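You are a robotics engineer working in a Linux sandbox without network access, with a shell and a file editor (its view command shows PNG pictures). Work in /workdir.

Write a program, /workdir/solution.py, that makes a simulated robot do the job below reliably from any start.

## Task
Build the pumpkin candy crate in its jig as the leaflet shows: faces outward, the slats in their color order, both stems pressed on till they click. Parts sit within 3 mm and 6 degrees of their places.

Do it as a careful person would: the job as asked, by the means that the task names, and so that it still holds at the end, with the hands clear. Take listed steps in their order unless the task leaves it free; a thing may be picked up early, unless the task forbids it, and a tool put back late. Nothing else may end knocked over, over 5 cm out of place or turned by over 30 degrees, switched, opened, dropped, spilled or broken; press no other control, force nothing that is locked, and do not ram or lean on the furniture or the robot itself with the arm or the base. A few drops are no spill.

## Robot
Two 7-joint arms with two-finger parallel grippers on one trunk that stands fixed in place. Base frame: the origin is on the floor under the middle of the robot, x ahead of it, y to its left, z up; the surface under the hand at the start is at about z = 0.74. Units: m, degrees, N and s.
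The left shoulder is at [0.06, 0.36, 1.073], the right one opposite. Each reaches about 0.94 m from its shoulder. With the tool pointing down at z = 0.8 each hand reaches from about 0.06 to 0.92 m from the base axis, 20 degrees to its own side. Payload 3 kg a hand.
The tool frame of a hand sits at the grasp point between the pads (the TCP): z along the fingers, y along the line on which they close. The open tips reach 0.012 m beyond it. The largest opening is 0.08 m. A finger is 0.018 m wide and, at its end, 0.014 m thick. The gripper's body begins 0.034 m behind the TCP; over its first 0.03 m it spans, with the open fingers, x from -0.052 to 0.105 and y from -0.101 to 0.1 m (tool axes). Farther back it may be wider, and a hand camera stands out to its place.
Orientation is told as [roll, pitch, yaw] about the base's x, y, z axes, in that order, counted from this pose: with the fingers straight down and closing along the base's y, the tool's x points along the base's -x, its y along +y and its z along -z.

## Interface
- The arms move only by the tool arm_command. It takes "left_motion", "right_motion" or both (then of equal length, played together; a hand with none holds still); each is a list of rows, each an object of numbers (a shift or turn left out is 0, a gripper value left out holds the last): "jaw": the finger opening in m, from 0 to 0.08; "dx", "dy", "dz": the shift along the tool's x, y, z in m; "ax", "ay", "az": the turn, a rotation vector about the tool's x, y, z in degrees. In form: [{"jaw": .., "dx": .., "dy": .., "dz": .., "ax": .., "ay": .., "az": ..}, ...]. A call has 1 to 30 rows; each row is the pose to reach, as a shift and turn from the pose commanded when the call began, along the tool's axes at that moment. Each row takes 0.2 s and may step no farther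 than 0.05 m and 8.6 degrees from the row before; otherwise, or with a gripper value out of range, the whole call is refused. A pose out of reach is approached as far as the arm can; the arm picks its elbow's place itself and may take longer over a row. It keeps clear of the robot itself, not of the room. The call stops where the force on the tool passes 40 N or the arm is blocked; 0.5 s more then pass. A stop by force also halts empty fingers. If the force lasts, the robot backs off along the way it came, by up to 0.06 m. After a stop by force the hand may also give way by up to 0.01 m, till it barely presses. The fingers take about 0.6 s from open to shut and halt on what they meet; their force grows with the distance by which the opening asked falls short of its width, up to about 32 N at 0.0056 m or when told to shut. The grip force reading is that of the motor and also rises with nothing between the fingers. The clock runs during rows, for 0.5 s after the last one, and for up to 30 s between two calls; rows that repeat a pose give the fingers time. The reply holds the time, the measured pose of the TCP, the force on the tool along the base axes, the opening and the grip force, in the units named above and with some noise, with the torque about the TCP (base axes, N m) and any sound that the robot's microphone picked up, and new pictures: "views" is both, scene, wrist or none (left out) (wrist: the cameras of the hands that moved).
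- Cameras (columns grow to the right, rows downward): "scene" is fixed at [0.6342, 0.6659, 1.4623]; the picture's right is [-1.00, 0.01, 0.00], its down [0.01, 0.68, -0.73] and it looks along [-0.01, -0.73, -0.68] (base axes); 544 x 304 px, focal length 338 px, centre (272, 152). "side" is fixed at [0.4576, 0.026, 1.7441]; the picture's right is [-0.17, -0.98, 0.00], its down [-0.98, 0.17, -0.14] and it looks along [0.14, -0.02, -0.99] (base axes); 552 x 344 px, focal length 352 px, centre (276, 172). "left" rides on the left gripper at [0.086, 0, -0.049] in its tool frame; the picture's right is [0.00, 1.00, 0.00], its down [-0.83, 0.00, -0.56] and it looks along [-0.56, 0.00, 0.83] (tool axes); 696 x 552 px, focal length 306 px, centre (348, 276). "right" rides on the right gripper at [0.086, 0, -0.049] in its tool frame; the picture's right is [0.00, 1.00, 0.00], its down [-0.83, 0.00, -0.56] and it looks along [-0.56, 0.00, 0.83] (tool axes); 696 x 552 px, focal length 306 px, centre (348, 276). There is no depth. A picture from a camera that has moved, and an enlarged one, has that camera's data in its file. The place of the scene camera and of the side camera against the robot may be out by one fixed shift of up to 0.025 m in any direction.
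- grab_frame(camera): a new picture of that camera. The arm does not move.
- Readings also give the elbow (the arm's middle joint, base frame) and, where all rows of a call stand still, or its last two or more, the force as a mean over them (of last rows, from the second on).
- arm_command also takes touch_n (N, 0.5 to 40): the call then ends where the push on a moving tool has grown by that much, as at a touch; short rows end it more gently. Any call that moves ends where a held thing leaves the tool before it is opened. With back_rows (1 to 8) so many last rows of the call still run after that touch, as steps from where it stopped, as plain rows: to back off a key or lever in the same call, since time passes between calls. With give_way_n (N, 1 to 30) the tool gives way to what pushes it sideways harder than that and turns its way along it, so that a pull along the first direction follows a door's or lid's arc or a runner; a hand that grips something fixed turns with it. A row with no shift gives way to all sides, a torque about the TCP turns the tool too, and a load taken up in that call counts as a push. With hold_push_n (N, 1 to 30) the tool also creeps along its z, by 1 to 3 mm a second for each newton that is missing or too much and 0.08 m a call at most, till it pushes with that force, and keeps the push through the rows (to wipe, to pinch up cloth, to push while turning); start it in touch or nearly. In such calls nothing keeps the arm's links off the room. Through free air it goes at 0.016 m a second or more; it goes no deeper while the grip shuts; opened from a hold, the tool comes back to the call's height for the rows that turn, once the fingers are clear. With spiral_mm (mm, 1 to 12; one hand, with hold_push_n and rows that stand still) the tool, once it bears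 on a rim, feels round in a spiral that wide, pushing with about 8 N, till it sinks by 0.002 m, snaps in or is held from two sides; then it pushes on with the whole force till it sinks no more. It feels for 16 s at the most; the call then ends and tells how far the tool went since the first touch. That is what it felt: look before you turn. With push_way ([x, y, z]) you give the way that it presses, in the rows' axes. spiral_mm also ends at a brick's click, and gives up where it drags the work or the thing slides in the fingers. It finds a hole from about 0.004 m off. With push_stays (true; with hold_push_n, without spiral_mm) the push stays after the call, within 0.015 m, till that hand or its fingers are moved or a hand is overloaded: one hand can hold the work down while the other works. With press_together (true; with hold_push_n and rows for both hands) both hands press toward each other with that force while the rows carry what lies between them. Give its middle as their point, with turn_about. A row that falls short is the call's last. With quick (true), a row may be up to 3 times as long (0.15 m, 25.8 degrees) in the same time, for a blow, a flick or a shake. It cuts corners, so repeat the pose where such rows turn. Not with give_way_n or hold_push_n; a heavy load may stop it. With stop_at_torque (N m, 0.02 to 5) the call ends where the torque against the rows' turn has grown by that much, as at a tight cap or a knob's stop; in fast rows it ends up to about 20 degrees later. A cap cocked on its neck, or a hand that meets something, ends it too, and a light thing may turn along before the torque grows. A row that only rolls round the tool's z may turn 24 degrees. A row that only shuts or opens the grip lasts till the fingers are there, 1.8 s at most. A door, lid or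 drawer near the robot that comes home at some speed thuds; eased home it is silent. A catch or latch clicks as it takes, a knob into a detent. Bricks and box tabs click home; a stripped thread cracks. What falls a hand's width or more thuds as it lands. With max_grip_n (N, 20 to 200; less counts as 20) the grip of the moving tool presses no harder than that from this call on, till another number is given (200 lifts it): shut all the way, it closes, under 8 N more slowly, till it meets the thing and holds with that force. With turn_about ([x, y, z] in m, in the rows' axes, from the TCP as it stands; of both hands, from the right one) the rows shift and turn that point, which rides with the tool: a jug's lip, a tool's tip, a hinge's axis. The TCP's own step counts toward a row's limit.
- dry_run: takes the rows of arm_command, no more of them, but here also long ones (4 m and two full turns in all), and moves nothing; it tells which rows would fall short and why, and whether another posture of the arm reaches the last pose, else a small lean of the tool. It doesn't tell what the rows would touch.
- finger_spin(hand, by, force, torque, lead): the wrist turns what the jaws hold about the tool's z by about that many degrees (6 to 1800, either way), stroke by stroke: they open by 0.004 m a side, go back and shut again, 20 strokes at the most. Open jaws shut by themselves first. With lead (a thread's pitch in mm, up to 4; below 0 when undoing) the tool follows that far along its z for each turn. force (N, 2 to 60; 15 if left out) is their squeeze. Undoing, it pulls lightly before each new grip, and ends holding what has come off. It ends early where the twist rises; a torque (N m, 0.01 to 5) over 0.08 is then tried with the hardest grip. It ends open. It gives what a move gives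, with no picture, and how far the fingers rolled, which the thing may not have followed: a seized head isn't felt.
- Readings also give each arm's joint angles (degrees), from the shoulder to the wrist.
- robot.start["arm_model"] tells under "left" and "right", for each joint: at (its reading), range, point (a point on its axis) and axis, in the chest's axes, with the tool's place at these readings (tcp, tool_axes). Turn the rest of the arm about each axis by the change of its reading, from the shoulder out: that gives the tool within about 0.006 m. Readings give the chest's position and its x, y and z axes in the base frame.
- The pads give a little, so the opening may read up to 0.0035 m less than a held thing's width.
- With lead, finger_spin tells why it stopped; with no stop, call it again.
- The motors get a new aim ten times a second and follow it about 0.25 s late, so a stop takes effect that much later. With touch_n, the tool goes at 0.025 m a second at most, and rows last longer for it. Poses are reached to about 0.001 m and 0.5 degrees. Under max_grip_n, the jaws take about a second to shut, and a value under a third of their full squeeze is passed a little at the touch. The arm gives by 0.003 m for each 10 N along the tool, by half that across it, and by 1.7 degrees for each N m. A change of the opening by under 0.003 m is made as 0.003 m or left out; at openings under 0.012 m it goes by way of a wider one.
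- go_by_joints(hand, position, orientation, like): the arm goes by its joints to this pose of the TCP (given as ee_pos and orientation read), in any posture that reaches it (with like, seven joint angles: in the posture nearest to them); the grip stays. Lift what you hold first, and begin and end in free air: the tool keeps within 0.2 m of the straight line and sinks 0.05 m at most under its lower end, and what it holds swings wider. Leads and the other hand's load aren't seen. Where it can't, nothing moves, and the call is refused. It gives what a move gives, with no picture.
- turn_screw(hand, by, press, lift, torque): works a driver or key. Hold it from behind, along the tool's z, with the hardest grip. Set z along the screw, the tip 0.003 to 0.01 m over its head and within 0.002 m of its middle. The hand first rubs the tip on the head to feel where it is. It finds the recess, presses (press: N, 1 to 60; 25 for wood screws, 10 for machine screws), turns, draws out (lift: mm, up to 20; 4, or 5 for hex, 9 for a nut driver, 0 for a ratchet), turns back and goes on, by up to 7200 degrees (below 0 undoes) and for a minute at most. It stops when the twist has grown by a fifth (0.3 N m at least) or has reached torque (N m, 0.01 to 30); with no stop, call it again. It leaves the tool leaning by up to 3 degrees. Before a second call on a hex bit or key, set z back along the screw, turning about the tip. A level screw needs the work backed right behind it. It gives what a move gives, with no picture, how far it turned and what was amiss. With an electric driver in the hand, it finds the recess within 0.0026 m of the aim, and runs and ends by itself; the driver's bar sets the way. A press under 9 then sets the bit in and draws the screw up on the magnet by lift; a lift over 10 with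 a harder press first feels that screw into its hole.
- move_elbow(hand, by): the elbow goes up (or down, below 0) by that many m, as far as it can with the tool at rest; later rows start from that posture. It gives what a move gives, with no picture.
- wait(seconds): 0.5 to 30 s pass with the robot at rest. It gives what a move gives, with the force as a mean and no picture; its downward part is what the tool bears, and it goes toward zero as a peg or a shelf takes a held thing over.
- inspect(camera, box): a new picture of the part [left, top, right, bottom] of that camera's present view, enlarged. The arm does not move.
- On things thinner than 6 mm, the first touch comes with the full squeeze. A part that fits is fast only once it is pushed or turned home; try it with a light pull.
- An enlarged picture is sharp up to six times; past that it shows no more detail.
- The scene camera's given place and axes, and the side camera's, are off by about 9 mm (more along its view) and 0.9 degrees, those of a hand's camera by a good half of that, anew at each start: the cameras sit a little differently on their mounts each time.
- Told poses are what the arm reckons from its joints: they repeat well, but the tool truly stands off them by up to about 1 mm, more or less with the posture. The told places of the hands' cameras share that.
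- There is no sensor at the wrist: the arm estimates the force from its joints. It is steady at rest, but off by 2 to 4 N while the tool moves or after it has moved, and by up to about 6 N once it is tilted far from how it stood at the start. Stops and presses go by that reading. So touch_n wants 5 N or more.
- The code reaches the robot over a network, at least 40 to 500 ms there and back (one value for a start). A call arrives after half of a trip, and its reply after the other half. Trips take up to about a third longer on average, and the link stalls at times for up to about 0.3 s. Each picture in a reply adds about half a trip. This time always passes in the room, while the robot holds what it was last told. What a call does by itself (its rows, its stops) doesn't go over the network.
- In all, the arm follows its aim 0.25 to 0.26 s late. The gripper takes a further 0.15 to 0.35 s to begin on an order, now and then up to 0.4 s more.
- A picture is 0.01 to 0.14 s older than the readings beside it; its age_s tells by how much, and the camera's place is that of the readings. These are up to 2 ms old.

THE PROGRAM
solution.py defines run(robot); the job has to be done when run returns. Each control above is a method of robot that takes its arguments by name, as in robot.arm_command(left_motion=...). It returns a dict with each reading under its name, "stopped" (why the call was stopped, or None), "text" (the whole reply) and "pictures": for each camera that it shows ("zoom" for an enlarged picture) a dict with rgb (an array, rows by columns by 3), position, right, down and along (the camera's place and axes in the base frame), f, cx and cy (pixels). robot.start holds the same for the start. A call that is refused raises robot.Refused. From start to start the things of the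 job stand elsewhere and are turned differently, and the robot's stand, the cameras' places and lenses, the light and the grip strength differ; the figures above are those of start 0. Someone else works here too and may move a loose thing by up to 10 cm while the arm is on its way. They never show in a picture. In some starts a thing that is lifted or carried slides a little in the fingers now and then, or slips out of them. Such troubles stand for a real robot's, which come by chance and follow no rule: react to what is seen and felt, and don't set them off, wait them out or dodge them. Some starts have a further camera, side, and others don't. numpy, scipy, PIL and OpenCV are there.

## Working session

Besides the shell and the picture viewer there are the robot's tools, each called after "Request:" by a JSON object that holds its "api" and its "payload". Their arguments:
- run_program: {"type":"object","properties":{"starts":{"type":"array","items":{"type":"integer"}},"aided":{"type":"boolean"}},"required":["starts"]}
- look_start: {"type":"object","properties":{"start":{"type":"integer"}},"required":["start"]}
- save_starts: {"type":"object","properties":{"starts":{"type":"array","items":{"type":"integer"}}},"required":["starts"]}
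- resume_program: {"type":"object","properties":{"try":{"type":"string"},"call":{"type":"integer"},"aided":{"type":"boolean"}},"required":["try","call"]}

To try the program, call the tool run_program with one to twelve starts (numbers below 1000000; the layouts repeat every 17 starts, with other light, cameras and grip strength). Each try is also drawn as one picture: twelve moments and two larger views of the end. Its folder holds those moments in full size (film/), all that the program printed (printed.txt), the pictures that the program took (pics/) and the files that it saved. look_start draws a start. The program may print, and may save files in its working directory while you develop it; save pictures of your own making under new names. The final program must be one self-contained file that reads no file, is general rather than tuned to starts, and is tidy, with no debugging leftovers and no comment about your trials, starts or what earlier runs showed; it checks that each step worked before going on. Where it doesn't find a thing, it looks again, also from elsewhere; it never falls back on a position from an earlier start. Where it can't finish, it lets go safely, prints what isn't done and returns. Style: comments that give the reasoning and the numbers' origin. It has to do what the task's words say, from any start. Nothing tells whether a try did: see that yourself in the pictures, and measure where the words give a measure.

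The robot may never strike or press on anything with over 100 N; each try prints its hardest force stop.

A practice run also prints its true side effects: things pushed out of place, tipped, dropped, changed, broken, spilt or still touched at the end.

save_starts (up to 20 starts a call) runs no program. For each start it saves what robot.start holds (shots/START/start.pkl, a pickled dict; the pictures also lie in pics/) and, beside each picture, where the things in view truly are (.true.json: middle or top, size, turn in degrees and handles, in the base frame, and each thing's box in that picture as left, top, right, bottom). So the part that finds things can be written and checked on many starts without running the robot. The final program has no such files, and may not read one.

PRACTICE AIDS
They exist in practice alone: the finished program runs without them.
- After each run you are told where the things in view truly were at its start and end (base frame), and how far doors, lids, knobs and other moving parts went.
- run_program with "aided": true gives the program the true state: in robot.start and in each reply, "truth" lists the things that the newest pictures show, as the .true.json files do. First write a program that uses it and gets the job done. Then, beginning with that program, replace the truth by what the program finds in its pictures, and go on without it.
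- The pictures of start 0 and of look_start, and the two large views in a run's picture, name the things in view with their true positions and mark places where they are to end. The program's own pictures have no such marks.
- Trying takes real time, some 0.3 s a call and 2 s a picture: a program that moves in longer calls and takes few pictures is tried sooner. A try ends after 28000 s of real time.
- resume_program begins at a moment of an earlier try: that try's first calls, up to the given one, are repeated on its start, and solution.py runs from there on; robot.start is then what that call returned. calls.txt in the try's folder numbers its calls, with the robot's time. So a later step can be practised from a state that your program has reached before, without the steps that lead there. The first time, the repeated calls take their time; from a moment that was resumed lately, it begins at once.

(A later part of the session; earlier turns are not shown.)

```bash
cd /workdir; cat src/c_vision.py src/d_arm.py
```

```text
# ---------------------------------------------------------------- pictures

GRAIN = 0.08  # the contrast of wood grain stays under this


class View:
    """A picture, the tool and the mount that carried its camera, and the hands that stood in its way."""

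    def __init__(self, picture, tool, mount, hands):
        self.tool, self.mount, self.hands, self.rgb = tool, mount, hands, picture['rgb']
        self.f, self.centre = picture['f'], np.array([picture['cx'], picture['cy']]) - 0.5
        self.size = np.array(self.rgb.shape[1::-1])
        # In logarithms an edge is as strong in shade as in light; the 25 keeps dark grain down.
        self.image = np.log(self.rgb.astype(np.float32) + 25)

    @property
    def eye(self):
        return put(self.tool.world, self.mount.T[:3, 3])

    def pixels(self, X, frame=np.eye(4)):
        c = put(inv(self.tool.world @ self.mount.T) @ frame, X)
        return c[..., :2] / np.maximum(c[..., 2:], 1) * self.f + self.centre

    def within(self, uv):
        return ((uv > 4) & (uv < self.size - 5)).all(-1)

    def sees(self, X, scene, owner=None):
        """Which of the points lie in the picture with nothing before them."""
        seen = self.within(self.pixels(X))
        # An edge that rests on another body still shows: it is tested from 3 mm nearer the eye.
        nearer = X + 3 * (self.eye - X) / np.linalg.norm(self.eye - X, axis=1, keepdims=True)
        for body in scene + self.hands:
            tested, swell = (X, -0.2) if body is owner else (nearer, 0.3)
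            seen[seen] = body.meets(self.eye, tested[seen], swell) >= 1
        return seen

    def outline(self, body, scene):
        """Points every 5 pixels on the body's visible edges, their pixels, outward normals and weights."""
        shape, W = body.shape, body.world
        to_eye = put(inv(W), self.eye) - shape.points
        front1, front2 = (shape.n1 * to_eye).sum(1) > 0, (shape.n2 * to_eye).sum(1) > 0
        i = np.flatnonzero((front1 ^ front2) | (front1 & shape.sharp))
        uv = self.pixels(shape.points[i], W)
        along = self.pixels(shape.points[i] + shape.steps[i], W) - uv
        length = np.linalg.norm(along, axis=1) + 1e-9
        k = np.flatnonzero(np.diff(np.cumsum(length * self.within(uv)) // 5, prepend=0))
        k = k[self.sees(put(W, shape.points[i[k]]), scene, body)]
        i, uv, normal = i[k], uv[k], (along / length[:, None])[k] @ [[0, 1], [-1, 0]]
        outward = self.pixels(shape.points[i] + shape.n1[i] + shape.n2[i], W) - uv
        normal[(normal * outward).sum(1) < 0] *= -1
        # A crease between two faces of one colour shows less surely than the outline does.
        return shape.points[i], uv, normal, np.where((front1 ^ front2)[i], 1.0, 0.5)


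def sample(image, uv):
    """The image's values at any array of pixel places."""
    flat = np.float32(uv).reshape(-1, 1, 2)
    values = [cv2.remap(image, flat[i:i + 30000], None, cv2.INTER_LINEAR, borderMode=cv2.BORDER_REPLICATE)
              for i in range(0, len(flat), 30000)]
    return np.concatenate(values).reshape(uv.shape[:-1] + image.shape[2:])


def likeness(colour, tint):
    """How well colours (as logarithms) match a tint, from 0 to 1. Shade and gloss make a tint paler."""
    chroma = colour[..., ::2] - colour[..., 1:2]
    depth = (chroma @ tint / np.dot(tint, tint)).clip(0.6, 1.4)
    return np.exp(-0.5 * ((chroma - depth[..., None] * tint) ** 2).sum(-1) / 0.1 ** 2)


class Edges:
    """The edges that the model predicts in some views, each with the contrast found across it.

    The contrast is sampled so many mm to either side, in at most 12 units of at least a pixel.
    """

    def __init__(self, pairs, scene, span):
        self.groups, rows, weights, owned = [], [], [], []
        self.places = np.arange(-12, 12.1, 0.5)
        for view, body in pairs:
            X, uv, normal, weight = view.outline(body, scene)
            if len(X) > 3:
                unit = max(1.0, span / 12 * view.f / np.median(np.linalg.norm(put(body.world, X) - view.eye, axis=1)))
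                image = view.image if unit < 1.5 else cv2.GaussianBlur(view.image, (0, 0), unit / 2)
                line = uv[:, None] + unit * self.places[:, None] * normal[:, None]
                along = unit * (normal @ [[0, 1], [-1, 0]])[:, None]
                colour = np.mean([sample(image, line + k * along) for k in range(-2, 3)], axis=0)
                rows.append(2 * np.linalg.norm(gaussian_filter1d(colour, 1.6, axis=1, order=1), axis=2))
                # An edge counts fully only where the body's own colour lies just inside it.
                inside = colour[:, (np.arange(len(self.places)) - 4).clip(0)]
                owned.append(np.ones_like(rows[-1]) if body.tint is None else 0.15 + 0.85 * likeness(inside, body.tint))
                owned[-1][X[:, 2] < body.shape.paint] = 1
                weights.append(weight)
                self.groups.append((view, body, X, uv, normal / unit))
        if not rows:
            return
        self.contrast, self.weight = np.vstack(rows), np.concatenate(weights)
        self.merit = np.vstack(owned) * self.contrast / (self.contrast + GRAIN)
        self.peak = np.pad((np.diff(self.contrast)[:, :-1] > 0) & (np.diff(self.contrast)[:, 1:] <= 0), ((0, 0), (1, 1)))

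    def moved(self):
        """How far each edge has moved across itself since it was sampled."""
        return np.concatenate([((view.pixels(X, body.world) - uv) * n).sum(1) for view, body, X, uv, n in self.groups])

    def nearest(self, guess, tolerance):
        """The place of the likeliest edge near each guess, and how far to trust it."""
        closeness = np.exp(-0.5 * ((self.places - guess[:, None]) / (1.5 * tolerance)) ** 2)
        row, k = np.arange(len(guess)), (self.peak * self.merit * closeness).argmax(1).clip(1, len(self.places) - 2)
        a, b, c = (self.contrast[row, k + d] for d in (-1, 0, 1))
        found = self.places[k] + 0.25 * np.clip((a - c) / np.minimum(a - 2 * b + c, -1e-9), -1, 1)
        return found, self.merit[row, k] * self.peak[row, k] / (1 + ((found - guess) / tolerance) ** 2) ** 2

    def search(self, slopes, start):
        """The step from the start, in standard deviations, that lays most edges on contrast (cross-entropy search)."""
        rows = RNG.permutation(len(slopes))[:600]
        weight = self.weight[rows] / self.weight[rows].sum()
        step, cloud = -start, np.eye(len(start))
        for blur in (4, 3, 3, 2, 2, 1.5, 1, 1):
            gain = gaussian_filter1d(self.merit[rows], blur, axis=1)
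            gain -= gain.mean(1, keepdims=True)
            gain[:, [0, -1]] = 0
            trials = RNG.multivariate_normal(step, cloud, 1500, method='cholesky')
            at = np.rint(2 * (trials @ slopes[rows].T + 12)).astype(int).clip(0, len(self.places) - 1)
            score = gain[np.arange(len(rows)), at] @ weight - 0.001 * ((start + trials) ** 2).sum(1)
            best = trials[np.argsort(-score)[:60]]
            step, cloud = best.mean(0), 0.3 * cloud + 0.7 * np.atleast_2d(np.cov(best.T))
        return step


def fit(pairs, free, scene, spans):
    """Moves the free frames till the edges of the bodies lie on those in the views paired with them.

    free gives each frame's six standard deviations, in its own axes. There is one pass for each
    span (mm to either side of an edge); a span of 0 only polishes.
    """
    starts = {frame: frame.T for frame in free}
    sigma = np.concatenate(list(free.values()))
    axes = np.diag(sigma)[sigma > 0]

    def place(q):
        for frame, D in zip(free, nudge((q @ axes).reshape(-1, 6))):
            frame.T = starts[frame] @ D

    q = np.zeros(len(axes))
    for span in spans:
        edges = Edges(pairs, scene, span)
        if not edges.groups:
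            return
        slopes = []
        for probe in 1e-3 * np.eye(len(q)):
            place(q + probe)
            slopes.append(edges.moved() / 1e-3)
        slopes = np.transpose(slopes)
        step = edges.search(slopes, q) if span else np.zeros(len(q))
        for tolerance in (2, 1.5, 1.2, 1, 0.8):
            found, trust = edges.nearest(slopes @ step, tolerance)
            weighted = slopes.T * (trust * edges.weight)
            step = np.linalg.solve(weighted @ slopes + np.eye(len(q)), weighted @ found - q)
        q = q + step
        place(q)


def support(views, body, scene):
    """How well the pictures bear out the body's edges, from 0 to 1."""
    edges = Edges([(view, body) for view in views], scene, 0)
    return np.average(edges.nearest(np.zeros(len(edges.weight)), 2)[1], weights=edges.weight) if edges.groups else 0


def hunt(score, poses, scatter, rounds):
    """Breeds the best-scoring poses, with ever less scatter, and gives the best of all."""
    for k in range(rounds):
        best = poses[np.argsort(-score(poses))[:200]]
        poses = np.vstack([best, best.repeat(9, 0) @ nudge(RNG.normal(size=(1800, 6)) * scatter * 0.75 ** k)])
    return poses[score(poses).argmax()]


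class Traces:
    """The signs of a part in a view, on every third pixel: its tint, and edges that the known scene doesn't explain."""

    def __init__(self, view, part, scene):
        self.view, bodies = view, scene + view.hands
        uv = np.stack(np.meshgrid(*[np.arange(1, n, 3) for n in view.size]), axis=-1)
        rays = np.dstack([(uv - view.centre) / view.f, np.ones(uv.shape[:2])]) @ (view.tool.world @ view.mount.T)[:3, :3].T
        self.rays = (rays / np.linalg.norm(rays, axis=2, keepdims=True)).reshape(-1, 3)
        depths = np.reshape([body.meets(view.eye, view.eye + self.rays, 1) for body in bodies], (-1, *uv.shape[:2]))
        self.depth, owners = np.float32(depths.min(0).clip(0, 2000)), depths.argmin(0)
        mm = view.f / np.median(self.depth)  # in pixels

        colour = cv2.blur(view.image, (3, 3))[1::3, 1::3]
        like, green, pallor = likeness(colour, part.tint), colour[..., 1], colour[..., 2] - colour[..., 1]
        if part.name == 'black slat':  # wood in grey shade has its tint, but is not half as dark as lit wood
            like *= ((np.percentile(green, 90) - green - 0.5) / 0.3).clip(0, 1)
        if part.name == 'divider':  # its white paint is only a little paler than the wood beside it
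            wood = np.array([body.shape in (BOARD, RACK) for body in bodies])[owners]
            like *= ((pallor - np.median(np.append(pallor[wood], TINTS['dowel'][1])) - 0.04) / 0.06).clip(0, 1)
        alike = [body.tint is not None and np.hypot(*np.subtract(body.tint, part.tint)) < 0.2 for body in bodies]
        twins = cv2.dilate(np.uint8(alike)[owners], np.ones((3, 3)))
        # A wide patch of much the same tint, such as the mat, counts for less than a spot of 20 mm.
        self.tint = np.float32(np.where(twins, -0.1, like - 0.6 * cv2.GaussianBlur(like, (0, 0), 20 * mm / 3) - 0.25))
        if part.name == 'dowel':  # bare wood, like the board: only its edges tell
            self.tint *= 0

        known, blur = np.zeros(green.shape, np.uint8), max(1, mm)
        known[tuple(np.vstack([view.outline(body, scene)[1] for body in bodies]).T[::-1].astype(int) // 3)] = 1
        unknown = 1 - cv2.dilate(known, np.ones((3, 3)), iterations=round(max(1, 0.8 * mm)))
        contrast = 2.5 * blur * np.linalg.norm(np.gradient(cv2.GaussianBlur(view.image, (0, 0), blur), axis=(0, 1)), axis=(0, 3))
        edges = cv2.blur((contrast / GRAIN / 1.5 - 1).clip(0, 1), (3, 3))[1::3, 1::3] * unknown
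        edges = cv2.GaussianBlur(edges, (0, 0), 0.5 * mm)
        # Edges amid clutter, such as the leaflet's print, count for less, and so do those far from the tint.
        clutter = cv2.GaussianBlur(edges, (0, 0), 20 * mm / 3)
        near = cv2.GaussianBlur(cv2.dilate(like, np.ones((3, 3))), (0, 0), 0.5 * mm)
        self.edges = np.float32(edges * near - clutter - 0.1 * unknown)

    def discount(self, earlier):
        """Strikes out what an earlier picture already showed on the table round the board."""
        X = (self.view.eye + self.rays * self.depth.reshape(-1, 1)).reshape(*self.depth.shape, 3)
        uv, beside = (earlier.view.pixels(X) - 1) / 3, X[..., 2] < BOARD_Z - 3
        for now, then in ((self.tint, earlier.tint), (self.edges, earlier.edges)):
            now[beside & (sample(cv2.dilate(then, np.ones((5, 5))), uv) > 0)] = -0.1

    def leads(self, n):
        """So many points on the rays of the likeliest pixels, up to 60 mm before what is known to lie behind."""
        odds = (self.tint.clip(0) + 0.5 * self.edges.clip(0)).ravel().astype(float) ** 2 + 1e-9
        k = RNG.choice(len(odds), n, p=odds / odds.sum())
        return self.view.eye + self.rays[k] * (self.depth.ravel()[k] - RNG.uniform(0, 60, n))[:, None]

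    def score(self, signs, X):
        """The signs under each set of points; those that are hidden or out of the picture count against it a little.

        It grows with the set's area, or a thin part could stand edge-on anywhere within its trace.
        """
        uv, distance = self.view.pixels(X), np.linalg.norm(X - self.view.eye, axis=-1)
        shown = self.view.within(uv) & (distance < sample(self.depth, (uv - 1) / 3) + 4)
        spots = (uv - uv.mean(1, keepdims=True)) * distance.mean(1)[:, None, None] / self.view.f
        area = np.abs(np.linalg.det(spots.transpose(0, 2, 1) @ spots / X.shape[1])).clip(0, 1e7) ** 0.25
        return np.where(shown, sample(signs, (uv - 1) / 3), -0.05).mean(-1) * area


def track_down(part, traces, allowed):
    """The pose at which the part would best fill its traces in all the views."""
    painted, rim = 0.95 * (part.shape.extremes(40, part.shape.paint) - part.middle), part.shape.extremes(50) - part.middle

    def score(poses):
        A, B = spread(poses, painted), spread(poses, rim)
        in_reach = (np.abs(poses[:, :3, 3] - (-70, 0, 60)) < (260, 450, 90)).all(1)
        return sum(t.score(t.tint, A) + t.score(t.edges, B) for t in traces) - 1e3 * ~(in_reach & allowed(poses))

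    poses = nudge(np.c_[np.vstack([trace.leads(2000) for trace in traces]), np.zeros((2000 * len(traces), 3))])
    poses[:, :3, :3] = Rotation.random(len(poses), random_state=RNG).as_matrix()
    return hunt(score, poses, np.array([10, 10, 10, 25, 25, 25]), 9) @ pose(*-part.middle)


# ---------------------------------------------------------------- the arms

def hand(tool, opening):
    """The bodies of a hand on this frame: two fingers, the palm, the wrist."""
    return [Body(pose(yaw=yaw) @ pose(y=opening / 2), FINGER, tool) for yaw in (0, 180)] + [
        Body(np.eye(4), shape, tool) for shape in (PALM, WRIST)]


def aimed(target, heading, slope, distance):
    """The tool's pose whose camera looks at the target from so far, toward the heading and down the slope."""
    camera = pose(*target, yaw=heading) @ pose(pitch=slope - 55.8) @ DOWN @ pose(roll=-34.2, yaw=90)
    return camera @ pose(z=-distance) @ inv(MOUNT)


class Arm:
    """One arm with its hand and camera. Every move is reckoned from where the tool was last seen to be."""

    def __init__(self, robot, side, stand):
        self.robot, self.side, self.stand = robot, side, stand
        self.sign = 1 if side == 'left' else -1
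        start = robot.start
        shoulder = np.array(start['chest position']) + start['arm_model'][side]['point'][0] @ np.array(start['chest axes'])
        self.shoulder = 1000 * shoulder - AHEAD
        self.lens, self.mount = start['pictures'][side], Body(MOUNT)
        self.tool, self.load, self.grip, self.clicks = Body(np.eye(4)), None, None, 0
        self.note(start)

    def note(self, reply):
        """Takes in a reply's readings. The tool rides on the told pose, offset by what the pictures last showed."""
        self.position, self.orientation, self.joints = (reply[f'{self.side}_{key}'] for key in ('ee_pos', 'orientation', 'joint angles'))
        told = pose(*(1000 * np.array(self.position) - AHEAD), *self.orientation) @ DOWN
        self.tool = Body(self.tool.T, parent=Body(told, parent=self.stand))
        self.opening = 1000 * reply[self.side + '_gripper_width']
        self.force = np.array(reply.get(self.side + '_mean force', reply[self.side + '_contact_force']))
        self.clicks += 'snap' in str(reply.get('heard'))
        if self.load:
            self.load.parent = self.tool

    def hand(self):
        return hand(self.tool, self.opening)

    def slack(self, T):
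        """How much farther the arm could stretch with the tool at T.

        By the arm model the last joint crosses 207 behind the TCP, the wrist lies 88 beside
        that, and the arm is 719 long from shoulder to wrist.
        """
        x, y, z = put(inv(T) @ self.stand.T, self.shoulder)
        return 719 - np.hypot(np.hypot(x, y) - 88, z + 207)

    def lean_and_yaw(self, T):
        """Splits the tool's orientation into a lean off the vertical and a yaw on the last joint's range."""
        x, y, z = T[:3, 2]
        lean = np.array([y, -x, 0]) * np.degrees(np.arctan2(np.hypot(x, y), -z)) / (np.hypot(x, y) + 1e-12)
        level = nudge(np.r_[0, 0, 0, -lean]) @ T @ DOWN
        x, y, _ = T[:3, 3] - put(self.stand.T, self.shoulder)
        # The last joint stands mid-range with the hand turned 45 inward of the arm's heading.
        middle = np.degrees(np.arctan2(y, x)) - 45 * self.sign
        turned = (np.degrees(np.arctan2(level[1, 0], level[0, 0])) - middle + 180) % 360 - 180
        return lean, middle + turned, abs(turned)

    def line(self, A, B, step=40, turn=8):
        """The poses on the straight way from A to B, no more than a step and a turn apart."""
        a, b = (np.r_[T[:3, 3], lean, yaw] for T in (A, B) for lean, yaw, _ in [self.lean_and_yaw(T)])
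        angle = np.linalg.norm((b - a)[3:6]) + abs((b - a)[6])
        n = int(np.ceil(max(np.linalg.norm((b - a)[:3]) / step, angle / turn, 1e-3)))
        return [nudge(v[:6]) @ pose(yaw=v[6]) @ DOWN for v in np.linspace(a, b, n + 1)[1:]]

    def rows(self, start, poses, jaw=None):
        rows = [dict(zip(('dx', 'dy', 'dz', 'ax', 'ay', 'az'), (offset(start, T) / [1e3, 1e3, 1e3, 1, 1, 1]).tolist()))
                for T in poses]
        return {self.side + '_motion': rows if jaw is None else [dict(row, jaw=min(jaw, 80) / 1000) for row in rows]}

    def reaches(self, *poses):
        """Asks the robot whether the arm could pass through these poses in turn."""
        way = [T for A, B in zip((self.tool.world,) + poses, poses) for T in self.line(A, B, 400, 60)]
        return not any('fall short' in key for key in self.robot.dry_run(**self.rows(self.tool.world, way[:30])))

    def follow(self, poses, jaw=None, touch=None):
        """Runs through the poses and lets the arm settle. Tells whether a touch of so many N cut that short."""
        poses = [self.tool.world] + poses + poses[-1:] * 3
        guard = {'touch_n': touch} if touch else {}
        for i in range(0, len(poses) - 1, 22):  # 22 rows keep a call's turn under half a circle
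            reply = self.robot.arm_command(**self.rows(poses[i], poses[i + 1:i + 23], jaw), **guard)
            self.note(reply)
            stopped = reply['stopped'] or ''
            if self.load and ('left the tool' in stopped or self.opening < 2):
                self.load.lost = True
                self.unload()
                raise Trouble('it slipped from the fingers')
            if touch and 'as was asked' in stopped:
                return True
            short = any('out of reach' in key for key in reply) and (apart(self.tool.world, poses[-1]) > 4).any()
            if stopped or short:
                raise Trouble(f'the {self.side} arm did not get there: {stopped or "out of reach"}')
        return False

    def move(self, T, step=20, **options):
        return self.follow(self.line(self.tool.world, T, step), **options)

    def set_jaws(self, opening):
        self.follow([self.tool.world] * 2, jaw=opening)

    def straighten(self):
        """The first and third joints creep against each other from move to move. This unwinds them before one stops."""
        if abs(self.joints[2]) > 15:
            with suppress(self.robot.Refused):
                like = np.multiply(self.joints, (0, 1, 0, 1, 0, 1, 1)).tolist()
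                self.note(self.robot.go_by_joints(hand=self.side, position=self.position, orientation=self.orientation, like=like))

    def unload(self):
        if self.load:
            self.load.ride_on(None)
        self.load = None

    def travel(self, goal, obstacles, jaw=None):
        """Goes up, across and down to the goal, no higher than it takes to keep 12 mm from everything."""
        start, ghost = self.tool.world, Body(np.eye(4))
        moving = hand(ghost, max(self.opening, jaw or 0))
        slack = min(3, self.slack(start), self.slack(goal)) - 1
        if self.load:
            moving.append(Body(self.load.T, self.load.shape, ghost))

        def free(T):
            ghost.T = T
            return self.slack(T) > slack and clearance(moving, obstacles, 12) >= 12

        for back, top in product((0, 80, 160), np.arange(min(start[2, 3], goal[2, 3]), 420, 15)):
            corners = [raised(T, max(0, top - T[2, 3])) for T in (start, goal)]
            if back:  # a way round, nearer to the robot
                corners[1:1] = [pose(x=-back) @ T for T in corners]
            legs = list(zip([start] + corners, corners + [goal]))
            if all(map(free, corners)) and all(free(T) for A, B in legs[1:-1] for T in self.line(A, B, 15)):
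                step = 20 if self.load else 40
                self.follow([T for A, B in legs for T in self.line(A, B, step)], jaw)
                return
        raise Trouble(f'there is no free way for the {self.side} hand')

    def picture(self, points, hands):
        """A picture enlarged to the points, up to the six times that stay sharp."""
        whole = View(self.lens, self.tool, self.mount, [])
        uv = whole.pixels(points).clip(0, whole.size)
        size = whole.size * np.clip((np.ptp(uv, axis=0) / whole.size).max(), 1 / 6, 1)
        corner = ((uv.min(0) + uv.max(0) - size) / 2).clip(0, whole.size - size)
        reply = self.robot.inspect(camera=self.side, box=[round(v) for v in np.r_[corner, corner + size]])
        return View(reply['pictures']['zoom'], self.tool, self.mount, hands)
```

```bash
cd /workdir; cat src/e_plan.py dev/dbg.py dev/brief.sh dev/ed.py
```

```text
# ---------------------------------------------------------------- choosing a hand and a grip

@dataclass(eq=False)
class Seat:
    """Where a part belongs, and some heights above that."""
    where: callable
    clear: float  # from here up it is free of everything
    entry: float  # here it begins to mate
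    drops: tuple = (0,)  # here it may be let go, if the hand has no room to follow it all the way
    cost: float = 0.0
    turns: list = None  # in which the part may sit there, if not in all of its own


@dataclass
class Plan:
    """A hand that takes a part at its starting pose, and may bring it to a seat."""
    arm: Arm
    grip: Grip
    start: np.ndarray
    cost: float
    seat: Seat = None
    turn: np.ndarray = None
    drop: float = 0.0

    def goal(self, height=0.0):
        return raised(self.seat.where() @ self.turn, height)


def strain(arm, T):
    """A cost for working at T: near full stretch, near the last joint's stops or leaning far, the arm is less exact."""
    if T[2, 2] > -0.3:
        return np.inf
    slack, turned = min(arm.slack(T), arm.slack(raised(T, 90))), arm.lean_and_yaw(T)[2]
    if slack < 2 or turned > 155:
        return np.inf
    return 0.25 * max(0, 30 - slack) + 0.05 * max(0, turned - 110) + 25 * max(0, T[2, 2] + 0.65)


def meeting(giver, held, taken, swing):
    """The pose for a part between two hands with these grips: before the robot, each hand leaning to its own side."""
    a, b = held[:3, 2], taken[:3, 2]
    down = a + b + 1e-6
    across = put(taken, (0, 0, -200)) - put(held, (0, 0, -200))  # from wrist to wrist
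    ahead = np.cross(down, across) * -giver.sign + 1e-6
    axes = np.array([ahead, np.cross(ahead, down), -down])
    T = np.eye(4)
    T[:3, :3] = axes / np.linalg.norm(axes, axis=1, keepdims=True)
    return pose(*put(giver.stand.T, (-170, 0, 150)), yaw=swing) @ T @ pose(*-(held + taken)[:3, 3] / 2)


class Planner:
    """Finds the cheapest way to move one part among the given bodies. The costs only rank the ways."""

    def __init__(self, part, bodies, gap=Grip.gap):
        self.part, self.bodies = part, bodies
        self.grips = [replace(grip, T=turn @ grip.T, gap=gap) for grip, turn in product(part.kind.grips, part.kind.turns)]

    def worth_trying(self, T):
        """A round part can always be met level from its sides. What has failed once is not tried again."""
        level = self.part.kind.axis is None or abs(T[2, 1]) < 0.04
        return level and not any((apart(T, failed) < (8, 20)).all() for failed in self.part.failed)

    def crowding(self, grip, T):
        """A cost for the lack of room for a hand that takes or leaves the part at T."""
        ghost, bodies, gap = Body(np.eye(4)), self.bodies + [Body(T, self.part.shape)], 5
        moving = hand(ghost, grip.opening)
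        for distance in (0, 15, 35, 60, 90):
            ghost.T = backed(T @ grip.T, distance)
            gap = clearance(moving, bodies, gap)
            if gap <= 0:
                return np.inf
        return 1.5 * (5 - gap)

    def takings(self, arms):
        """The plans that only take the part from where it is."""
        grips = [grip for grip in self.grips if self.worth_trying(self.part.world @ grip.T)]
        return [Plan(arm, grip, self.part.world, cost) for arm, grip in product(arms, grips)
                if (cost := grip.cost + strain(arm, self.part.world @ grip.T)) < np.inf]

    def placings(self, plan, seats):
        """The plans that carry this one on to a seat."""
        arm, here = plan.arm, plan.start @ plan.grip.T
        seats = [seat for seat in seats if plan.grip.true or not seat.entry]
        for seat, turn in [(seat, turn) for seat in seats for turn in seat.turns or self.part.kind.turns]:
            there = seat.where() @ turn @ plan.grip.T
            if (cost := plan.cost + seat.cost + strain(arm, there)) < np.inf:
                spin = abs(arm.lean_and_yaw(here)[1] - arm.lean_and_yaw(there)[1])
                cost += 0.03 * spin + 0.003 * apart(here, there)[0]
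                yield from (replace(plan, cost=cost + 0.75 * drop, seat=seat, turn=turn, drop=drop) for drop in seat.drops)

    def cheapest(self, plans, seats, room):
        """The best of the plans, carried on to one of the seats if any are given, once room and reach are checked.

        room gives the cost of taking the part by a plan.
        """
        best, limit, known = None, np.inf, {}
        ways = [(way, plan) for plan in plans for way in ([plan] if seats is None else self.placings(plan, seats))]
        for way, plan in sorted(ways, key=lambda pair: pair[0].cost):
            if way.cost >= limit:
                break
            if id(plan) not in known:
                known[id(plan)] = room(plan)
            here = way.start @ way.grip.T
            cost, poses = way.cost + known[id(plan)], [] if way.arm.load else [backed(here, 60), here, raised(here, 40)]
            if cost < limit and seats:
                cost += self.crowding(way.grip, way.goal(way.drop))
                poses += [way.goal(height) @ way.grip.T for height in (way.seat.clear + 15, way.drop)]
            if cost < limit and way.arm.reaches(*poses):
                best, limit = replace(way, cost=cost), cost
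        return best

    def fetch(self, arms, seats=None):
        """The plan to take the part from where it lies."""
        return self.cheapest(self.takings(arms), seats, lambda plan: self.crowding(plan.grip, plan.start))

    def place(self, arm, seats):
        """The plan for the hand that holds the part, as it really sits in the fingers."""
        held = replace(arm.grip, T=inv(self.part.T))
        return self.cheapest([Plan(arm, held, self.part.world, 0)], seats, lambda plan: 0)

    def relay(self, giver, taker, seats=None):
        """The plan for the other hand to take the part over in the air."""
        held, plans = inv(self.part.T), []
        for grip, swing in product(self.grips, (0, -35, 35)):
            T = meeting(giver, held, grip.T, swing)
            if (cost := grip.cost + abs(swing) / 10 + strain(giver, T @ held) + strain(taker, T @ grip.T)) < np.inf:
                plans.append(Plan(taker, grip, T, cost))

        def room(plan):
            given, taken = plan.start @ held, plan.start @ plan.grip.T
            gap = 20
            for A, B in [(given @ pose(z=-d), taken) for d in (0, 25, 50)] + [(given, backed(taken, d)) for d in (20, 40, 60)]:
                gap = clearance(hand(Body(A), giver.grip.opening), hand(Body(B), plan.grip.opening), gap)
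                if gap < 5:
                    return np.inf
            return (20 - gap) / 3 + self.crowding(plan.grip, plan.start) if giver.reaches(given) else np.inf

        return self.cheapest(plans, seats, room)

    def pushers(self, way):
        """Poses for shut fingertips 4 mm behind the part's tail, upright or leaning."""
        middle, X = put(self.part.T, self.part.middle), put(self.part.T, self.part.shape.points)
        in_line = X[np.abs((X - middle) @ np.cross(way, (0, 0, 1))) < 14]  # with the tips, as they push at its middle
        tail = in_line[in_line @ way < (in_line @ way).min() + 3]
        back = middle + way * ((tail @ way).min() - middle @ way)
        heading = np.degrees(np.arctan2(way[1], way[0]))
        for yaw, roll, pitch in product(range(0, 360, 90), (0, -15, 15, -30, 30, -45, 45), (0, -20, 20)):
            R = pose(roll=roll, pitch=pitch, yaw=heading) @ pose(yaw=yaw) @ DOWN
            tips = put(R, box(18, 31, (6, 12)))
            centre = tips.mean(0) - way * (tips.mean(0) @ way)
            yield pose(*(back - centre - way * (4 + (tips @ way).max()))[:2], tail[:, 2].min() + 1.5 - tips[:, 2].min()) @ R

    def shove(self, arms):
        """A push that slides a hemmed-in part to where it can be taken: the arm, its pose before the push, and the shift."""
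        part, start, best = self.part, self.part.T, (np.inf, None)
        X = put(start, part.shape.corners)

        def room(T):
            return clearance([Body(raised(T, 1.5), part.shape)], self.bodies, 1)

        for axis in np.vstack([start[:3, :3].T, -start[:3, :3].T]):
            way = axis * (1, 1, 0) / (np.hypot(*axis[:2]) + 1e-9)
            if abs(axis[2]) > 0.5 or np.ptp(X @ way) < np.ptp(X[:, 2]) + 2:  # it would topple or roll
                continue
            pushers = [(arm, T) for T, arm in product(self.pushers(way), arms) if self.crowding(Grip(inv(start) @ T, 0, gap=0), start) < np.inf]
            for distance in range(10, 131, 10):
                end, shift = pose(*way * distance) @ start, pose(*way * (distance + 4))
                pushers = [(arm, T) for arm, T in pushers if strain(arm, T) + strain(arm, shift @ T) < np.inf
                           and clearance(hand(Body(shift @ T), 0), self.bodies, 1) > 0]
                if not pushers or room(end) < -3 or put(end, part.middle)[0] < -240:
                    break
                part.T = end
                plan = self.fetch(arms)
                part.T = start
                # If no push frees it at once, the longest one at least changes things.
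                cost = plan.cost + distance / 15 if plan else 200 - distance
                arm, T = min(pushers, key=lambda pusher: strain(*pusher) + 20 * pusher[1][2, 2])
                if cost < best[0] and arm.reaches(T, shift @ T):
                    best = cost, (arm, T, shift)
        return best[1]




# ======== practice only ========
import time, pickle, traceback, warnings
warnings.filterwarnings('ignore', 'Gimbal')
_run, _fit, _support = run, fit, support
_n = [0]; _J = [None]; _t0 = time.process_time()
np.set_printoptions(precision=2, suppress=True, linewidth=200)
def _log(*a): print(f'[{time.process_time() - _t0:5.0f}]', *a)
def _draw(view, bodies, scene):
    im = view.rgb.copy()
    for b in bodies:
        X, uv, n, w = view.outline(b, scene)
        for (u, v), k in zip(uv, w):
            cv2.circle(im, (int(u * 16), int(v * 16)), 10, (0, 255, 255) if k == 1 else (255, 0, 255), -1, cv2.LINE_AA, 4)
    return im
def _show(views, body, s):
    _n[0] += 1
    j = _J[0]; scene = j.scene()
    ims = [_draw(v, [body] + [b for b in j.landmarks() if b is not body], scene) for v in views[:4]]
    cv2.imwrite(f'v{_n[0]:03d}.jpg', np.hstack([cv2.resize(i, (696, 552)) for i in ims])[..., ::-1], [1, 88])
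    _dump(f'v{_n[0]:03d}.pkl', views, body, scene)
    _log(f'  v{_n[0]:03d} sup {s:.2f}', getattr(body, 'name', ''), _six(body.world), 'bias', *[offset(np.eye(4), v.tool.T)[:3].round(1) for v in views[:2]])
def _name(b): return next(k for k, v in globals().items() if v is b.shape)
def _dump(path, views, body, scene):
    pickle.dump(dict(views=[dict(jpg=cv2.imencode('.jpg', v.rgb, [1, 97])[1], f=v.f, c=v.centre + .5, tool=v.tool.world, mount=v.mount.T, hands=[(_name(b), b.world) for b in v.hands]) for v in views],
                     scene=[(_name(b), b.world) for b in scene], tints=[b.tint for b in scene], body=scene.index(body) if body in scene else None), open(path, 'wb'))
def _six(T): return np.r_[T[:3, 3], Rotation.from_matrix(T[:3, :3]).as_euler('xyz', degrees=True)].round(1).tolist()
def _wrap(cls, name, after=None, before=None):
    f = getattr(cls, name, None)
    if f is None: return
    def g(self, *a, **k):
        if before: before(self, *a, **k)
        r = f(self, *a, **k)
        if after: after(self, r, *a, **k)
        return r
    setattr(cls, name, g)
def _truth(j, name):
    r = j.robot.grab_frame(camera='scene')
    return [(put(j.stand.T, np.array(t['centre']) * 1000 - AHEAD).round(0).tolist(), t['yaw'], t['tilt']) for t in r.get('truth', []) if name in t['name']]
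_wrap(Job, '__init__', lambda j, r, robot: _J.__setitem__(0, j))
def _cal(j, views):
    _log('kit', _six(pose(*AHEAD) @ inv(j.stand.T)), 'mounts', *[offset(MOUNT, a.mount.T) for a in j.arms], len(views), 'views; ends', [round(e.T[0, 0]) for e in j.ends])
    for k in range(0, len(views), 4): _show(views[k:k + 4], j.floor, support(views[k:k + 4], j.floor, j.scene()))
_wrap(Job, 'calibrate', _cal)
_wrap(Job, 'sort_slats', lambda j, r, v: _log('slats', [int(s.T[0, 3]) for s in j.slats]))
_wrap(Job, 'settle', lambda j, r, part, views, play: _show(views, part, r))
_P = [None]
def _plan(j, part, p, tag='PLAN'):
    _P[0] = p
    g = p.goal(p.drop) @ p.grip.T if p.seat else p.start @ p.grip.T
    _log(f'call {_calls[0]}', tag, part.name, p.arm.side, 'cost', round(p.cost - (p.seat.cost if p.seat else 0), 1), 'drop', p.drop, 'w', round(p.grip.width), 'grip', _six(p.grip.T @ DOWN), 'from', _six(p.start @ p.grip.T @ DOWN), 'to', _six(g @ DOWN) if p.seat else None, 'slack', round(p.arm.slack(p.start @ p.grip.T)), round(p.arm.slack(g)))
_wrap(Job, 'pick', before=_plan)
_wrap(Job, 'hand_over', before=lambda j, part, p: _plan(j, part, p, 'HANDOVER'))
_wrap(Job, 'insert', before=lambda j, part, p: _plan(j, part, p, 'insert'))
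_wrap(Job, 'push', before=lambda j, part, arm, T, s: _log(f'call {_calls[0]} PLAN PUSH', arm.side, _six(T @ DOWN), s[:3, 3].round().tolist()))
_wrap(Job, 'regroup', lambda j, r: _log('  regroup', _six(pose(*AHEAD) @ inv(j.stand.T))))
_wrap(Job, 'set_down', lambda j, r, arm: _log(f'call {_calls[0]} LAY', _six(arm.tool.world @ DOWN)))
def _held(j, r, part):
    plan = _P[0]
    if not plan.seat: return
    _log('    off seat', offset(np.eye(4), pose(*-plan.goal()[:3, 3]) @ part.world @ inv(plan.goal()) @ pose(*plan.goal()[:3, 3])).round(1), 'in hand', offset(np.eye(4), part.T @ plan.grip.T).round(1), 'w', round(plan.arm.opening, 1), 'F', plan.arm.force)
_wrap(Job, 'measure_held', _held)
_wrap(Job, 'find', before=lambda j, part, *a, **k: _log(f'call {_calls[0]} FIND', part.name), after=lambda j, r, part, *a, **k: _log('  found', _six(part.world), 'axis', part.world[:3, 2]))
_wrap(Job, 'survey', lambda j, r: (_n.__setitem__(0, _n[0] + 1), _dump(f'v{_n[0]:03d}.pkl', r, None, j.scene()), _log(f'  survey v{_n[0]:03d}')))
_wrap(Job, 'close_ups', lambda j, r, t, size: _log('  close-ups of', t.round(), len(r)))
_wrap(Job, 'press', before=lambda j, part: _log(f'call {_calls[0]} PRESS'))
_wrap(Arm, 'follow', lambda a, r, *x, **k: r and _log('   touch', a.side, a.force))
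_calls = [0]
# drop bench: in aided tries only, the jaws open once somewhere on a part's first carry
BENCH = {}
_follow, _brng, _dropped = Arm.follow, [None], []
def _bench_follow(a, poses, jaw=None, touch=None):
    p = a.load
    if p and 'truth' in a.robot.start and _dropped.count(id(p)) < BENCH.get('again_' + p.kind.name, 1) and len(poses) > 8 and not touch:
        _dropped.append(id(p))
        if _brng[0] is None: _brng[0] = np.random.default_rng(int(1e4 * sum(np.abs(a.robot.start['left_ee_pos']))) + BENCH.get('seed', 0))
        if _brng[0].random() < BENCH.get(p.name.replace(' ', '_'), BENCH.get(p.kind.name, 0)):
            k = max(2, int(len(poses) * _brng[0].random() ** 1.3))
            if k > 3: _follow(a, poses[:k - 3])
            m = a.rows(a.tool.world, (poses[max(0, k - 3):k + 1] + [poses[min(k, len(poses) - 1)]] * 8)[:8])
            for r in m[a.side + '_motion'][1:]: r['jaw'] = min(.08, a.grip.width / 1000 + .03)
            a.note(a.robot.arm_command(**m)); a.note(a.robot.wait(seconds=1))
            _log(f'call {_calls[0]} BENCH DROP', p.name, 'at', _six(p.world), k, len(poses))
            p.lost = True; a.unload(); a.set_jaws(0)
            _log('   BENCH truth', _truth(_J[0], p.name.split()[0]))
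            raise Trouble('it slipped from the fingers')
    return _follow(a, poses, jaw, touch)
Arm.follow = _bench_follow
def _found(j, r, part, *a, **k):
    if 'truth' in j.robot.start:
        c = put(part.world, (part.shape.low + part.shape.high) / 2)
        t = _truth(j, part.name.split()[0])
        _log('  found centre', c.round(), 'truth', sorted(t, key=lambda t: np.linalg.norm(t[0] - c))[:1])
_wrap(Job, 'find', _found)
class _Robot:
    def __init__(s, r): s._r = r
    def __getattr__(s, k):
        v = getattr(s._r, k)
        if k in ('arm_command', 'inspect', 'grab_frame', 'dry_run', 'wait', 'go_by_joints', 'move_elbow'):
            def g(**kw):
                _calls[0] += 1
                r = v(**kw)
                if k == 'dry_run':
                    for key in r:
                        if 'fall short' in key: _log('   dry', key[:5], r[key][:170])
                elif r.get('stopped') and 'as was asked' not in r['stopped']: _log('   STOP', r['stopped'][:120])
                if k in ('arm_command', 'go_by_joints', 'move_elbow'):
                    side = kw.get('hand') or ('left' if 'left_motion' in kw else 'right')
                    if k == 'go_by_joints': _log('      J', _calls[0], side, np.round(r[side + '_joint angles']).astype(int).tolist(), 'elbow', r[side + '_elbow'], 'at', r[side + '_ee_pos'], r[side + '_orientation'])
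                if _calls[0] > BENCH.get('stop', 1e9): raise RuntimeError('enough')
                if r.get('heard'): _log('   HEARD', r['heard'])
                return r
            return g
        return v
_deliver = Job.deliver
def _bench_deliver(j, part, seats, take):
    try: _deliver(j, part, seats, take)
    except Trouble:
        if 'truth' not in j.robot.start or part in j.ends + j.slats[:4] or j.holder(part): raise
        _log('BENCH gives up on', part.name, _truth(j, part.name.split()[0])); j.park(*j.arms)
Job.deliver = _bench_deliver
_Tinit = Trouble.__init__
def _tr(self, *a):
    _Tinit(self, *a); _log(f'call {_calls[0]} TROUBLE', *a)
Trouble.__init__ = _tr
def run(robot):
    import sys, io
    out = sys.stdout; sys.stdout = buf = io.StringIO()
    try:
        _run(_Robot(robot))
    except Exception:
        traceback.print_exc(file=buf)
    finally:
        sys.stdout = out
    text = buf.getvalue(); open('log.txt', 'w').write(text)
    keep = [l for l in text.splitlines() if 'TROUBLE' in l or 'Error' in l or 'Not ' in l or 'STOP' in l]
    print('placed', len(_J[0].placed), 'calls', _calls[0], 'cpu', round(time.process_time() - _t0), '|', ' | '.join(keep)[-400:])
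#!/bin/bash
# brief.sh run_dir [cols] : the main events of a log
grep -E "PLAN|insert|FIND|found|TROUBLE|STOP|HEARD|PRESS|touch|Error|File|HAND|LAY|BENCH" /workdir/runs/$1/log.txt | cut -c9- | sed -E 's/([0-9])\.[0-9]+/\1/g; s/-0([],])/0\1/g; s/, /,/g; s/  +/ /g; s/^call //' | cut -c1-${2:-170}
A='src/a_geometry.py'; B='src/b_model.py'; C='src/c_vision.py'; D='src/d_arm.py'; P='src/e_plan.py'; F='src/f_job.py'; G='dev/dbg.py'
def sub(path, a, b, n=1):
    s=open(path).read(); assert a in s, (path,a); open(path,'w').write(s.replace(a,b,n))
def cut(path, a, b, new):
    s=open(path).read(); i=s.index(a); j=s.index(b,i); open(path,'w').write(s[:i]+new+s[j:])
```

```bash
cd /workdir; dev/brief.sh 024_start27 200 | sed -n '/divider/,$p' | head -70; ls runs/024_start27 | head -20
```

```text
344 PLAN divider right cost 8 drop 10 w 6 grip [0,0,73,0,0,0] from [-145,-190,71,0,0,0] to [0,24,83,0,0,0] slack 245 35
353 insert divider right cost 8 drop 10 w 6 grip [0,0,73,0,0,0] from [-145,-190,95,0,0,0] to [0,24,83,0,0,0] slack 248 35
356 BENCH DROP divider at [-11,6,142,0,0,0] 17 21
 BENCH truth [([-2,-20,42],-80,90),([-145,-275,25],-90,0)]
358 TROUBLE it slipped from the fingers
361 FIND divider
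 found [-1,-20,14,0,0,-169] axis [0. 0. 1.]
 found centre [ -2. -21. 42.] truth [([-2,-20,42],-80,90)]
381 PLAN divider right cost 7 drop 8 w 6 grip [0,0,73,0,0,180] from [-1,-20,87,0,0,10] to [0,24,81,0,0,0] slack 55 35
389 insert divider right cost 7 drop 8 w 6 grip [0,0,73,0,0,180] from [-1,-20,113,0,0,10] to [0,24,81,0,0,0] slack 55 35
445 TROUBLE it will not line up
451 insert divider right cost 18 drop 10 w 6 grip [7,0,74,0,12,-179] from [-214,-325,394,0,-10,59] to [7,24,84,0,12,-179] slack 249 66
 touch right [-1 -0 10]
508 TROUBLE it will not go in
520 LAY [-124,23,130,0,-10,60]
520 FIND divider
 found [-98,108,22,-145,-89,-140] axis [-0 -0 -0. ]
 found centre [-106. 82. 22.] truth [([-111,68,22],-16,90)]
585 PLAN divider left cost 16 drop 0 w 6 grip [39,0,66,0,-65,180] from [-116,44,61,0,25,-105] to None slack 99 99
618 HANDOVER divider right cost 12 drop 10 w 6 grip [-22,0,73,0,-10,0] from [-171,11,139,0,-37,90] to [-22,24,83,0,-10,0] slack 245 85
632 insert divider right cost 10 drop 10 w 6 grip [-22,0,73,0,-10,0] from [-169,10,140,0,-37,90] to [-22,24,83,0,-10,0] slack 244 85
662 TROUBLE it will not line up
668 insert divider right cost 17 drop 10 w 6 grip [-22,0,66,0,-12,0] from [-215,-326,392,0,-10,59] to [-22,23,76,0,-12,0] slack 254 93
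674 TROUBLE it has slid too far in the fingers
685 LAY [-160,228,113,0,-10,149]
685 FIND divider
 found [-179,240,49,-180,0,-30] axis [ 0. 0. -1.]
 found centre [-179. 241. 22.] truth [([-179,241,23],60,180)]
702 PLAN divider left cost 10 drop 0 w 6 grip [-34,0,8,180,45,0] from [-208,258,41,0,-45,-30] to None slack 376 376
728 HANDOVER divider right cost 25 drop 10 w 6 grip [-22,0,73,0,20,180] from [-189,13,151,0,-57,55] to [-22,24,83,0,20,180] slack 323 111
744 insert divider right cost 11 drop 10 w 6 grip [-22,0,73,0,20,180] from [-188,11,152,1,-57,54] to [-22,24,83,0,20,180] slack 322 111
784 PLAN divider right cost 7 drop 8 w 6 grip [0,0,73,0,0,0] from [-145,-275,71,0,0,0] to [0,-24,81,0,0,0] slack 259 55
792 insert divider right cost 7 drop 8 w 6 grip [0,0,73,0,0,0] from [-144,-274,95,0,0,0] to [0,-24,81,0,0,0] slack 260 55
794 BENCH DROP divider at [-144,-275,82,0,0,0] 2 23
 BENCH truth [([-1,25,27],-90,0),([-145,-274,25],-90,0)]
796 TROUBLE it slipped from the fingers
799 FIND divider
 found [-145,-274,-1,0,0,0] axis [0. 0. 1.]
 found centre [-145. -275. 26.] truth [([-145,-274,25],-90,0)]
817 PLAN divider right cost 7 drop 8 w 6 grip [0,0,73,0,0,0] from [-145,-274,71,0,0,0] to [0,-24,81,0,0,0] slack 259 55
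825 insert divider right cost 7 drop 8 w 6 grip [0,0,73,0,0,0] from [-145,-274,96,0,0,0] to [0,-24,81,0,0,0] slack 261 55
850 PLAN dowel right cost 1 drop 0 w 12 grip [0,0,1,0,0,0] from [-156,0,-3,0,0,90] to [0,0,105,0,0,90] slack 175 45
857 insert dowel right cost 0 drop 0 w 12 grip [0,0,1,0,0,0] from [-155,0,22,0,0,89] to [0,0,105,0,0,90] slack 178 45
 HEARD thud
860 BENCH DROP dowel at [-116,0,127,0,0,89] 7 15
 BENCH truth [([-155,0,-4],-89,63)]
862 TROUBLE it slipped from the fingers
865 FIND dowel
 found [-154,0,-3,0,0,90] axis [ 0. -0. 1.]
 found centre [-154. 0. -3.] truth [([-155,0,-4],-89,63)]
882 PLAN dowel right cost 4 drop 0 w 12 grip [0,0,1,0,0,0] from [-154,0,-2,0,0,90] to [0,0,105,0,0,90] slack 173 46
889 insert dowel right cost 0 drop 0 w 12 grip [0,0,1,0,0,0] from [-154,0,22,0,0,90] to [0,0,105,0,0,89] slack 177 46
892 BENCH DROP dowel at [0,0,133,0,0,89] 13 15
 BENCH truth [([-126,18,-14],-90,85)]
894 TROUBLE it slipped from the fingers
897 FIND dowel
 found [-126,18,-13,0,0,-90] axis [0. 0 1. ]
 found centre [-127. 18. -13.] truth [([-126,18,-14],-90,85)]
970 PLAN PUSH left [-128,-81,-5,0,0,0] [1,64,0]
974 FIND dowel
 found [-125,76,-13,0,0,-91] axis [0. 0 1. ]
 found centre [-126. 76. -14.] truth [([-125,77,-14],-91,81)]
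991 PLAN dowel left cost 20 drop 0 w 12 grip [-68,0,7,0,0,0] from [-124,144,-6,0,0,-91] to None slack 176 176
1005 HANDOVER dowel right cost 6 drop 0 w 12 grip [50,0,1,0,-10,180] from [-171,-19,152,0,-5,90] to [0,-50,105,0,-10,90] slack 213 77
1016 insert dowel right cost 0 drop 0 w 12 grip [50,0,1,0,-10,180] from [-170,-19,151,0,-4,89] to [0,-50,105,0,-10,90] slack 211 77
1037 PLAN stem right cost 12 drop 0 w 30 grip [-5,0,8,-114,-57,111] from [-113,-140,-3,0,0,104] to [-190,-86,-3,0,0,180] slack 192 244
1048 LAY [-190,-86,56,0,0,-179]
1048 FIND stem
 found [-183,-92,-6,-180,76,-16] axis [-0 0 0]
 found centre [-192. -90. -8.] truth [([-192,-89,-9],76,103)]
calls.txt
film.png
log.txt
printed.txt
solution.py
v001.pkl
v002.jpg
v002.pkl
v003.jpg
v003.pkl
v004.jpg
v004.pkl
v005.jpg
v005.pkl
v006.jpg
v006.pkl
v007.jpg
v007.pkl
v008.jpg
v008.pkl
```

```bash
cd /workdir; dev/brief.sh 024_start23 200 | sed -n '/divider/,$p' | head -90
```

```text
372 PLAN divider left cost 8 drop 8 w 6 grip [0,0,73,0,0,0] from [-145,-190,71,0,0,0] to [0,24,81,0,0,0] slack 73 63
382 insert divider left cost 8 drop 8 w 6 grip [0,0,73,0,0,0] from [-144,-189,95,0,0,0] to [0,24,81,0,0,0] slack 75 63
 HEARD thud
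385 BENCH DROP divider at [-111,-141,143,0,0,0] 8 21
 BENCH truth [([-135,-111,-3],-17,79),([-145,-275,26],-90,0)]
387 TROUBLE it slipped from the fingers
390 FIND divider
 found [-124,-135,-8,78,-12,-153] axis [-0 0 0]
 found centre [-135. -111. -3.] truth [([-135,-111,-3],-17,79)]
408 PLAN PUSH right [-189,-126,16,0,0,26] [21,11,0]
412 FIND divider
 found [-106,-130,-10,79,-9,-156] axis [-0 0 0]
 found centre [-117. -105. -6.] truth [([-116,-105,-6],-25,80)]
428 PLAN PUSH left [-136,-46,12,0,15,22] [5,-13,0]
432 FIND divider
 found [-103,-135,-8,89,-12,-154] axis [-0 0 0. ]
 found centre [-115. -110. -8.] truth [([-115,-110,-8],25,90)]
449 TROUBLE no hand can get at it
451 FIND divider
 found [-103,-135,-8,89,-12,-154] axis [-0 0 0. ]
 found centre [-115. -110. -8.] truth [([-115,-110,-8],25,90)]
467 TROUBLE no hand can get at it
469 FIND divider
 found [-103,-135,-8,89,-12,-154] axis [-0 0 0. ]
 found centre [-115. -110. -8.] truth [([-115,-110,-8],25,90)]
485 TROUBLE no hand can get at it
487 FIND divider
 found [-103,-135,-8,89,-12,-154] axis [-0 0 0. ]
 found centre [-115. -110. -8.] truth [([-115,-110,-8],25,90)]
503 TROUBLE no hand can get at it
505 FIND divider
 found [-103,-135,-8,89,-12,-154] axis [-0 0 0. ]
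 found centre [-115. -110. -8.] truth [([-115,-110,-8],25,90)]
521 TROUBLE no hand can get at it
523 FIND divider
 found [-103,-135,-8,89,-12,-154] axis [-0 0 0]
 found centre [-115. -110. -8.] truth [([-115,-110,-8],25,90)]
539 TROUBLE no hand can get at it
539 TROUBLE the divider could not be put in place
BENCH gives up on divider [([-115,-110,-8],25,90),([-145,-275,26],-90,0)]
551 PLAN divider right cost 10 drop 10 w 6 grip [-22,0,73,0,0,0] from [-167,-275,71,0,0,0] to [-22,-24,83,0,0,0] slack 263 29
560 insert divider right cost 9 drop 10 w 6 grip [-22,0,73,0,0,0] from [-167,-274,95,0,0,0] to [-22,-24,83,0,0,0] slack 264 29
563 BENCH DROP divider at [0,-23,125,0,0,0] 21 23
 BENCH truth [([-115,-110,-8],25,90),([-2,-49,81],-90,33)]
565 TROUBLE it slipped from the fingers
568 FIND divider
 found [-103,-135,-8,89,-12,-154] axis [-0 0 0. ]
 found centre [-115. -110. -8.] truth [([-115,-110,-8],25,90)]
632 TROUBLE no hand can get at it
634 FIND divider
 found [-103,-135,-8,89,-12,-154] axis [-0 0 0. ]
 found centre [-115. -110. -8.] truth [([-115,-110,-8],25,90)]
650 TROUBLE no hand can get at it
652 FIND divider
 found [-103,-135,-8,89,-12,-154] axis [-0 0 0. ]
 found centre [-115. -110. -8.] truth [([-115,-110,-8],25,90)]
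668 TROUBLE no hand can get at it
670 FIND divider
 found [-103,-135,-8,89,-12,-154] axis [-0 0 0. ]
 found centre [-115. -110. -8.] truth [([-115,-110,-8],25,90)]
686 TROUBLE no hand can get at it
688 FIND divider
 found [-103,-135,-8,89,-12,-154] axis [-0 0 0. ]
 found centre [-115. -110. -8.] truth [([-115,-110,-8],25,90)]
704 TROUBLE no hand can get at it
706 FIND divider
 found [-103,-135,-8,89,-12,-155] axis [-0 0 0. ]
 found centre [-115. -110. -8.] truth [([-115,-110,-8],25,90)]
722 TROUBLE no hand can get at it
722 TROUBLE the divider could not be put in place
BENCH gives up on divider [([-115,-110,-8],25,90),([-2,-49,81],-90,33)]
724 PLAN dowel left cost 1 drop 0 w 12 grip [0,0,1,0,0,180] from [-156,0,-3,0,0,-90] to [0,0,105,0,0,-90] slack 184 54
731 insert dowel left cost 0 drop 0 w 12 grip [0,0,1,0,0,180] from [-154,0,21,0,0,-89] to [0,0,105,0,0,-90] slack 188 53
734 BENCH DROP dowel at [-58,0,130,0,0,90] 10 15
 BENCH truth [([-93,-2,-11],-82,25)]
736 TROUBLE it slipped from the fingers
739 FIND dowel
 found [-92,-2,-11,0,2,97] axis [-0 0 1. ]
 found centre [-92. -2. -11.] truth [([-93,-2,-11],-82,25)]
767 PLAN PUSH left [-110,94,0,22,-28,-3] [10,-73,0]
 touch left [-2 -3 0]
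771 FIND dowel
 found [-92,0,-11,0,2,97] axis [-0 0 1. ]
 found centre [-93. 1. -11.] truth [([-92,-7,-11],-82,25)]
844 PLAN PUSH left [-110,97,0,22,-28,-3] [12,-83,0]
 touch left [-2 -4. 1. ]
848 FIND dowel
 found [-90,-15,-10,0,-2,-82] axis [-0 0 1. ]
 found centre [-90. -16. -11.] truth [([-91,-15,-11],-82,24)]
926 PLAN PUSH right [-108,81,0,-22,28,176] [9,-63,0]
```

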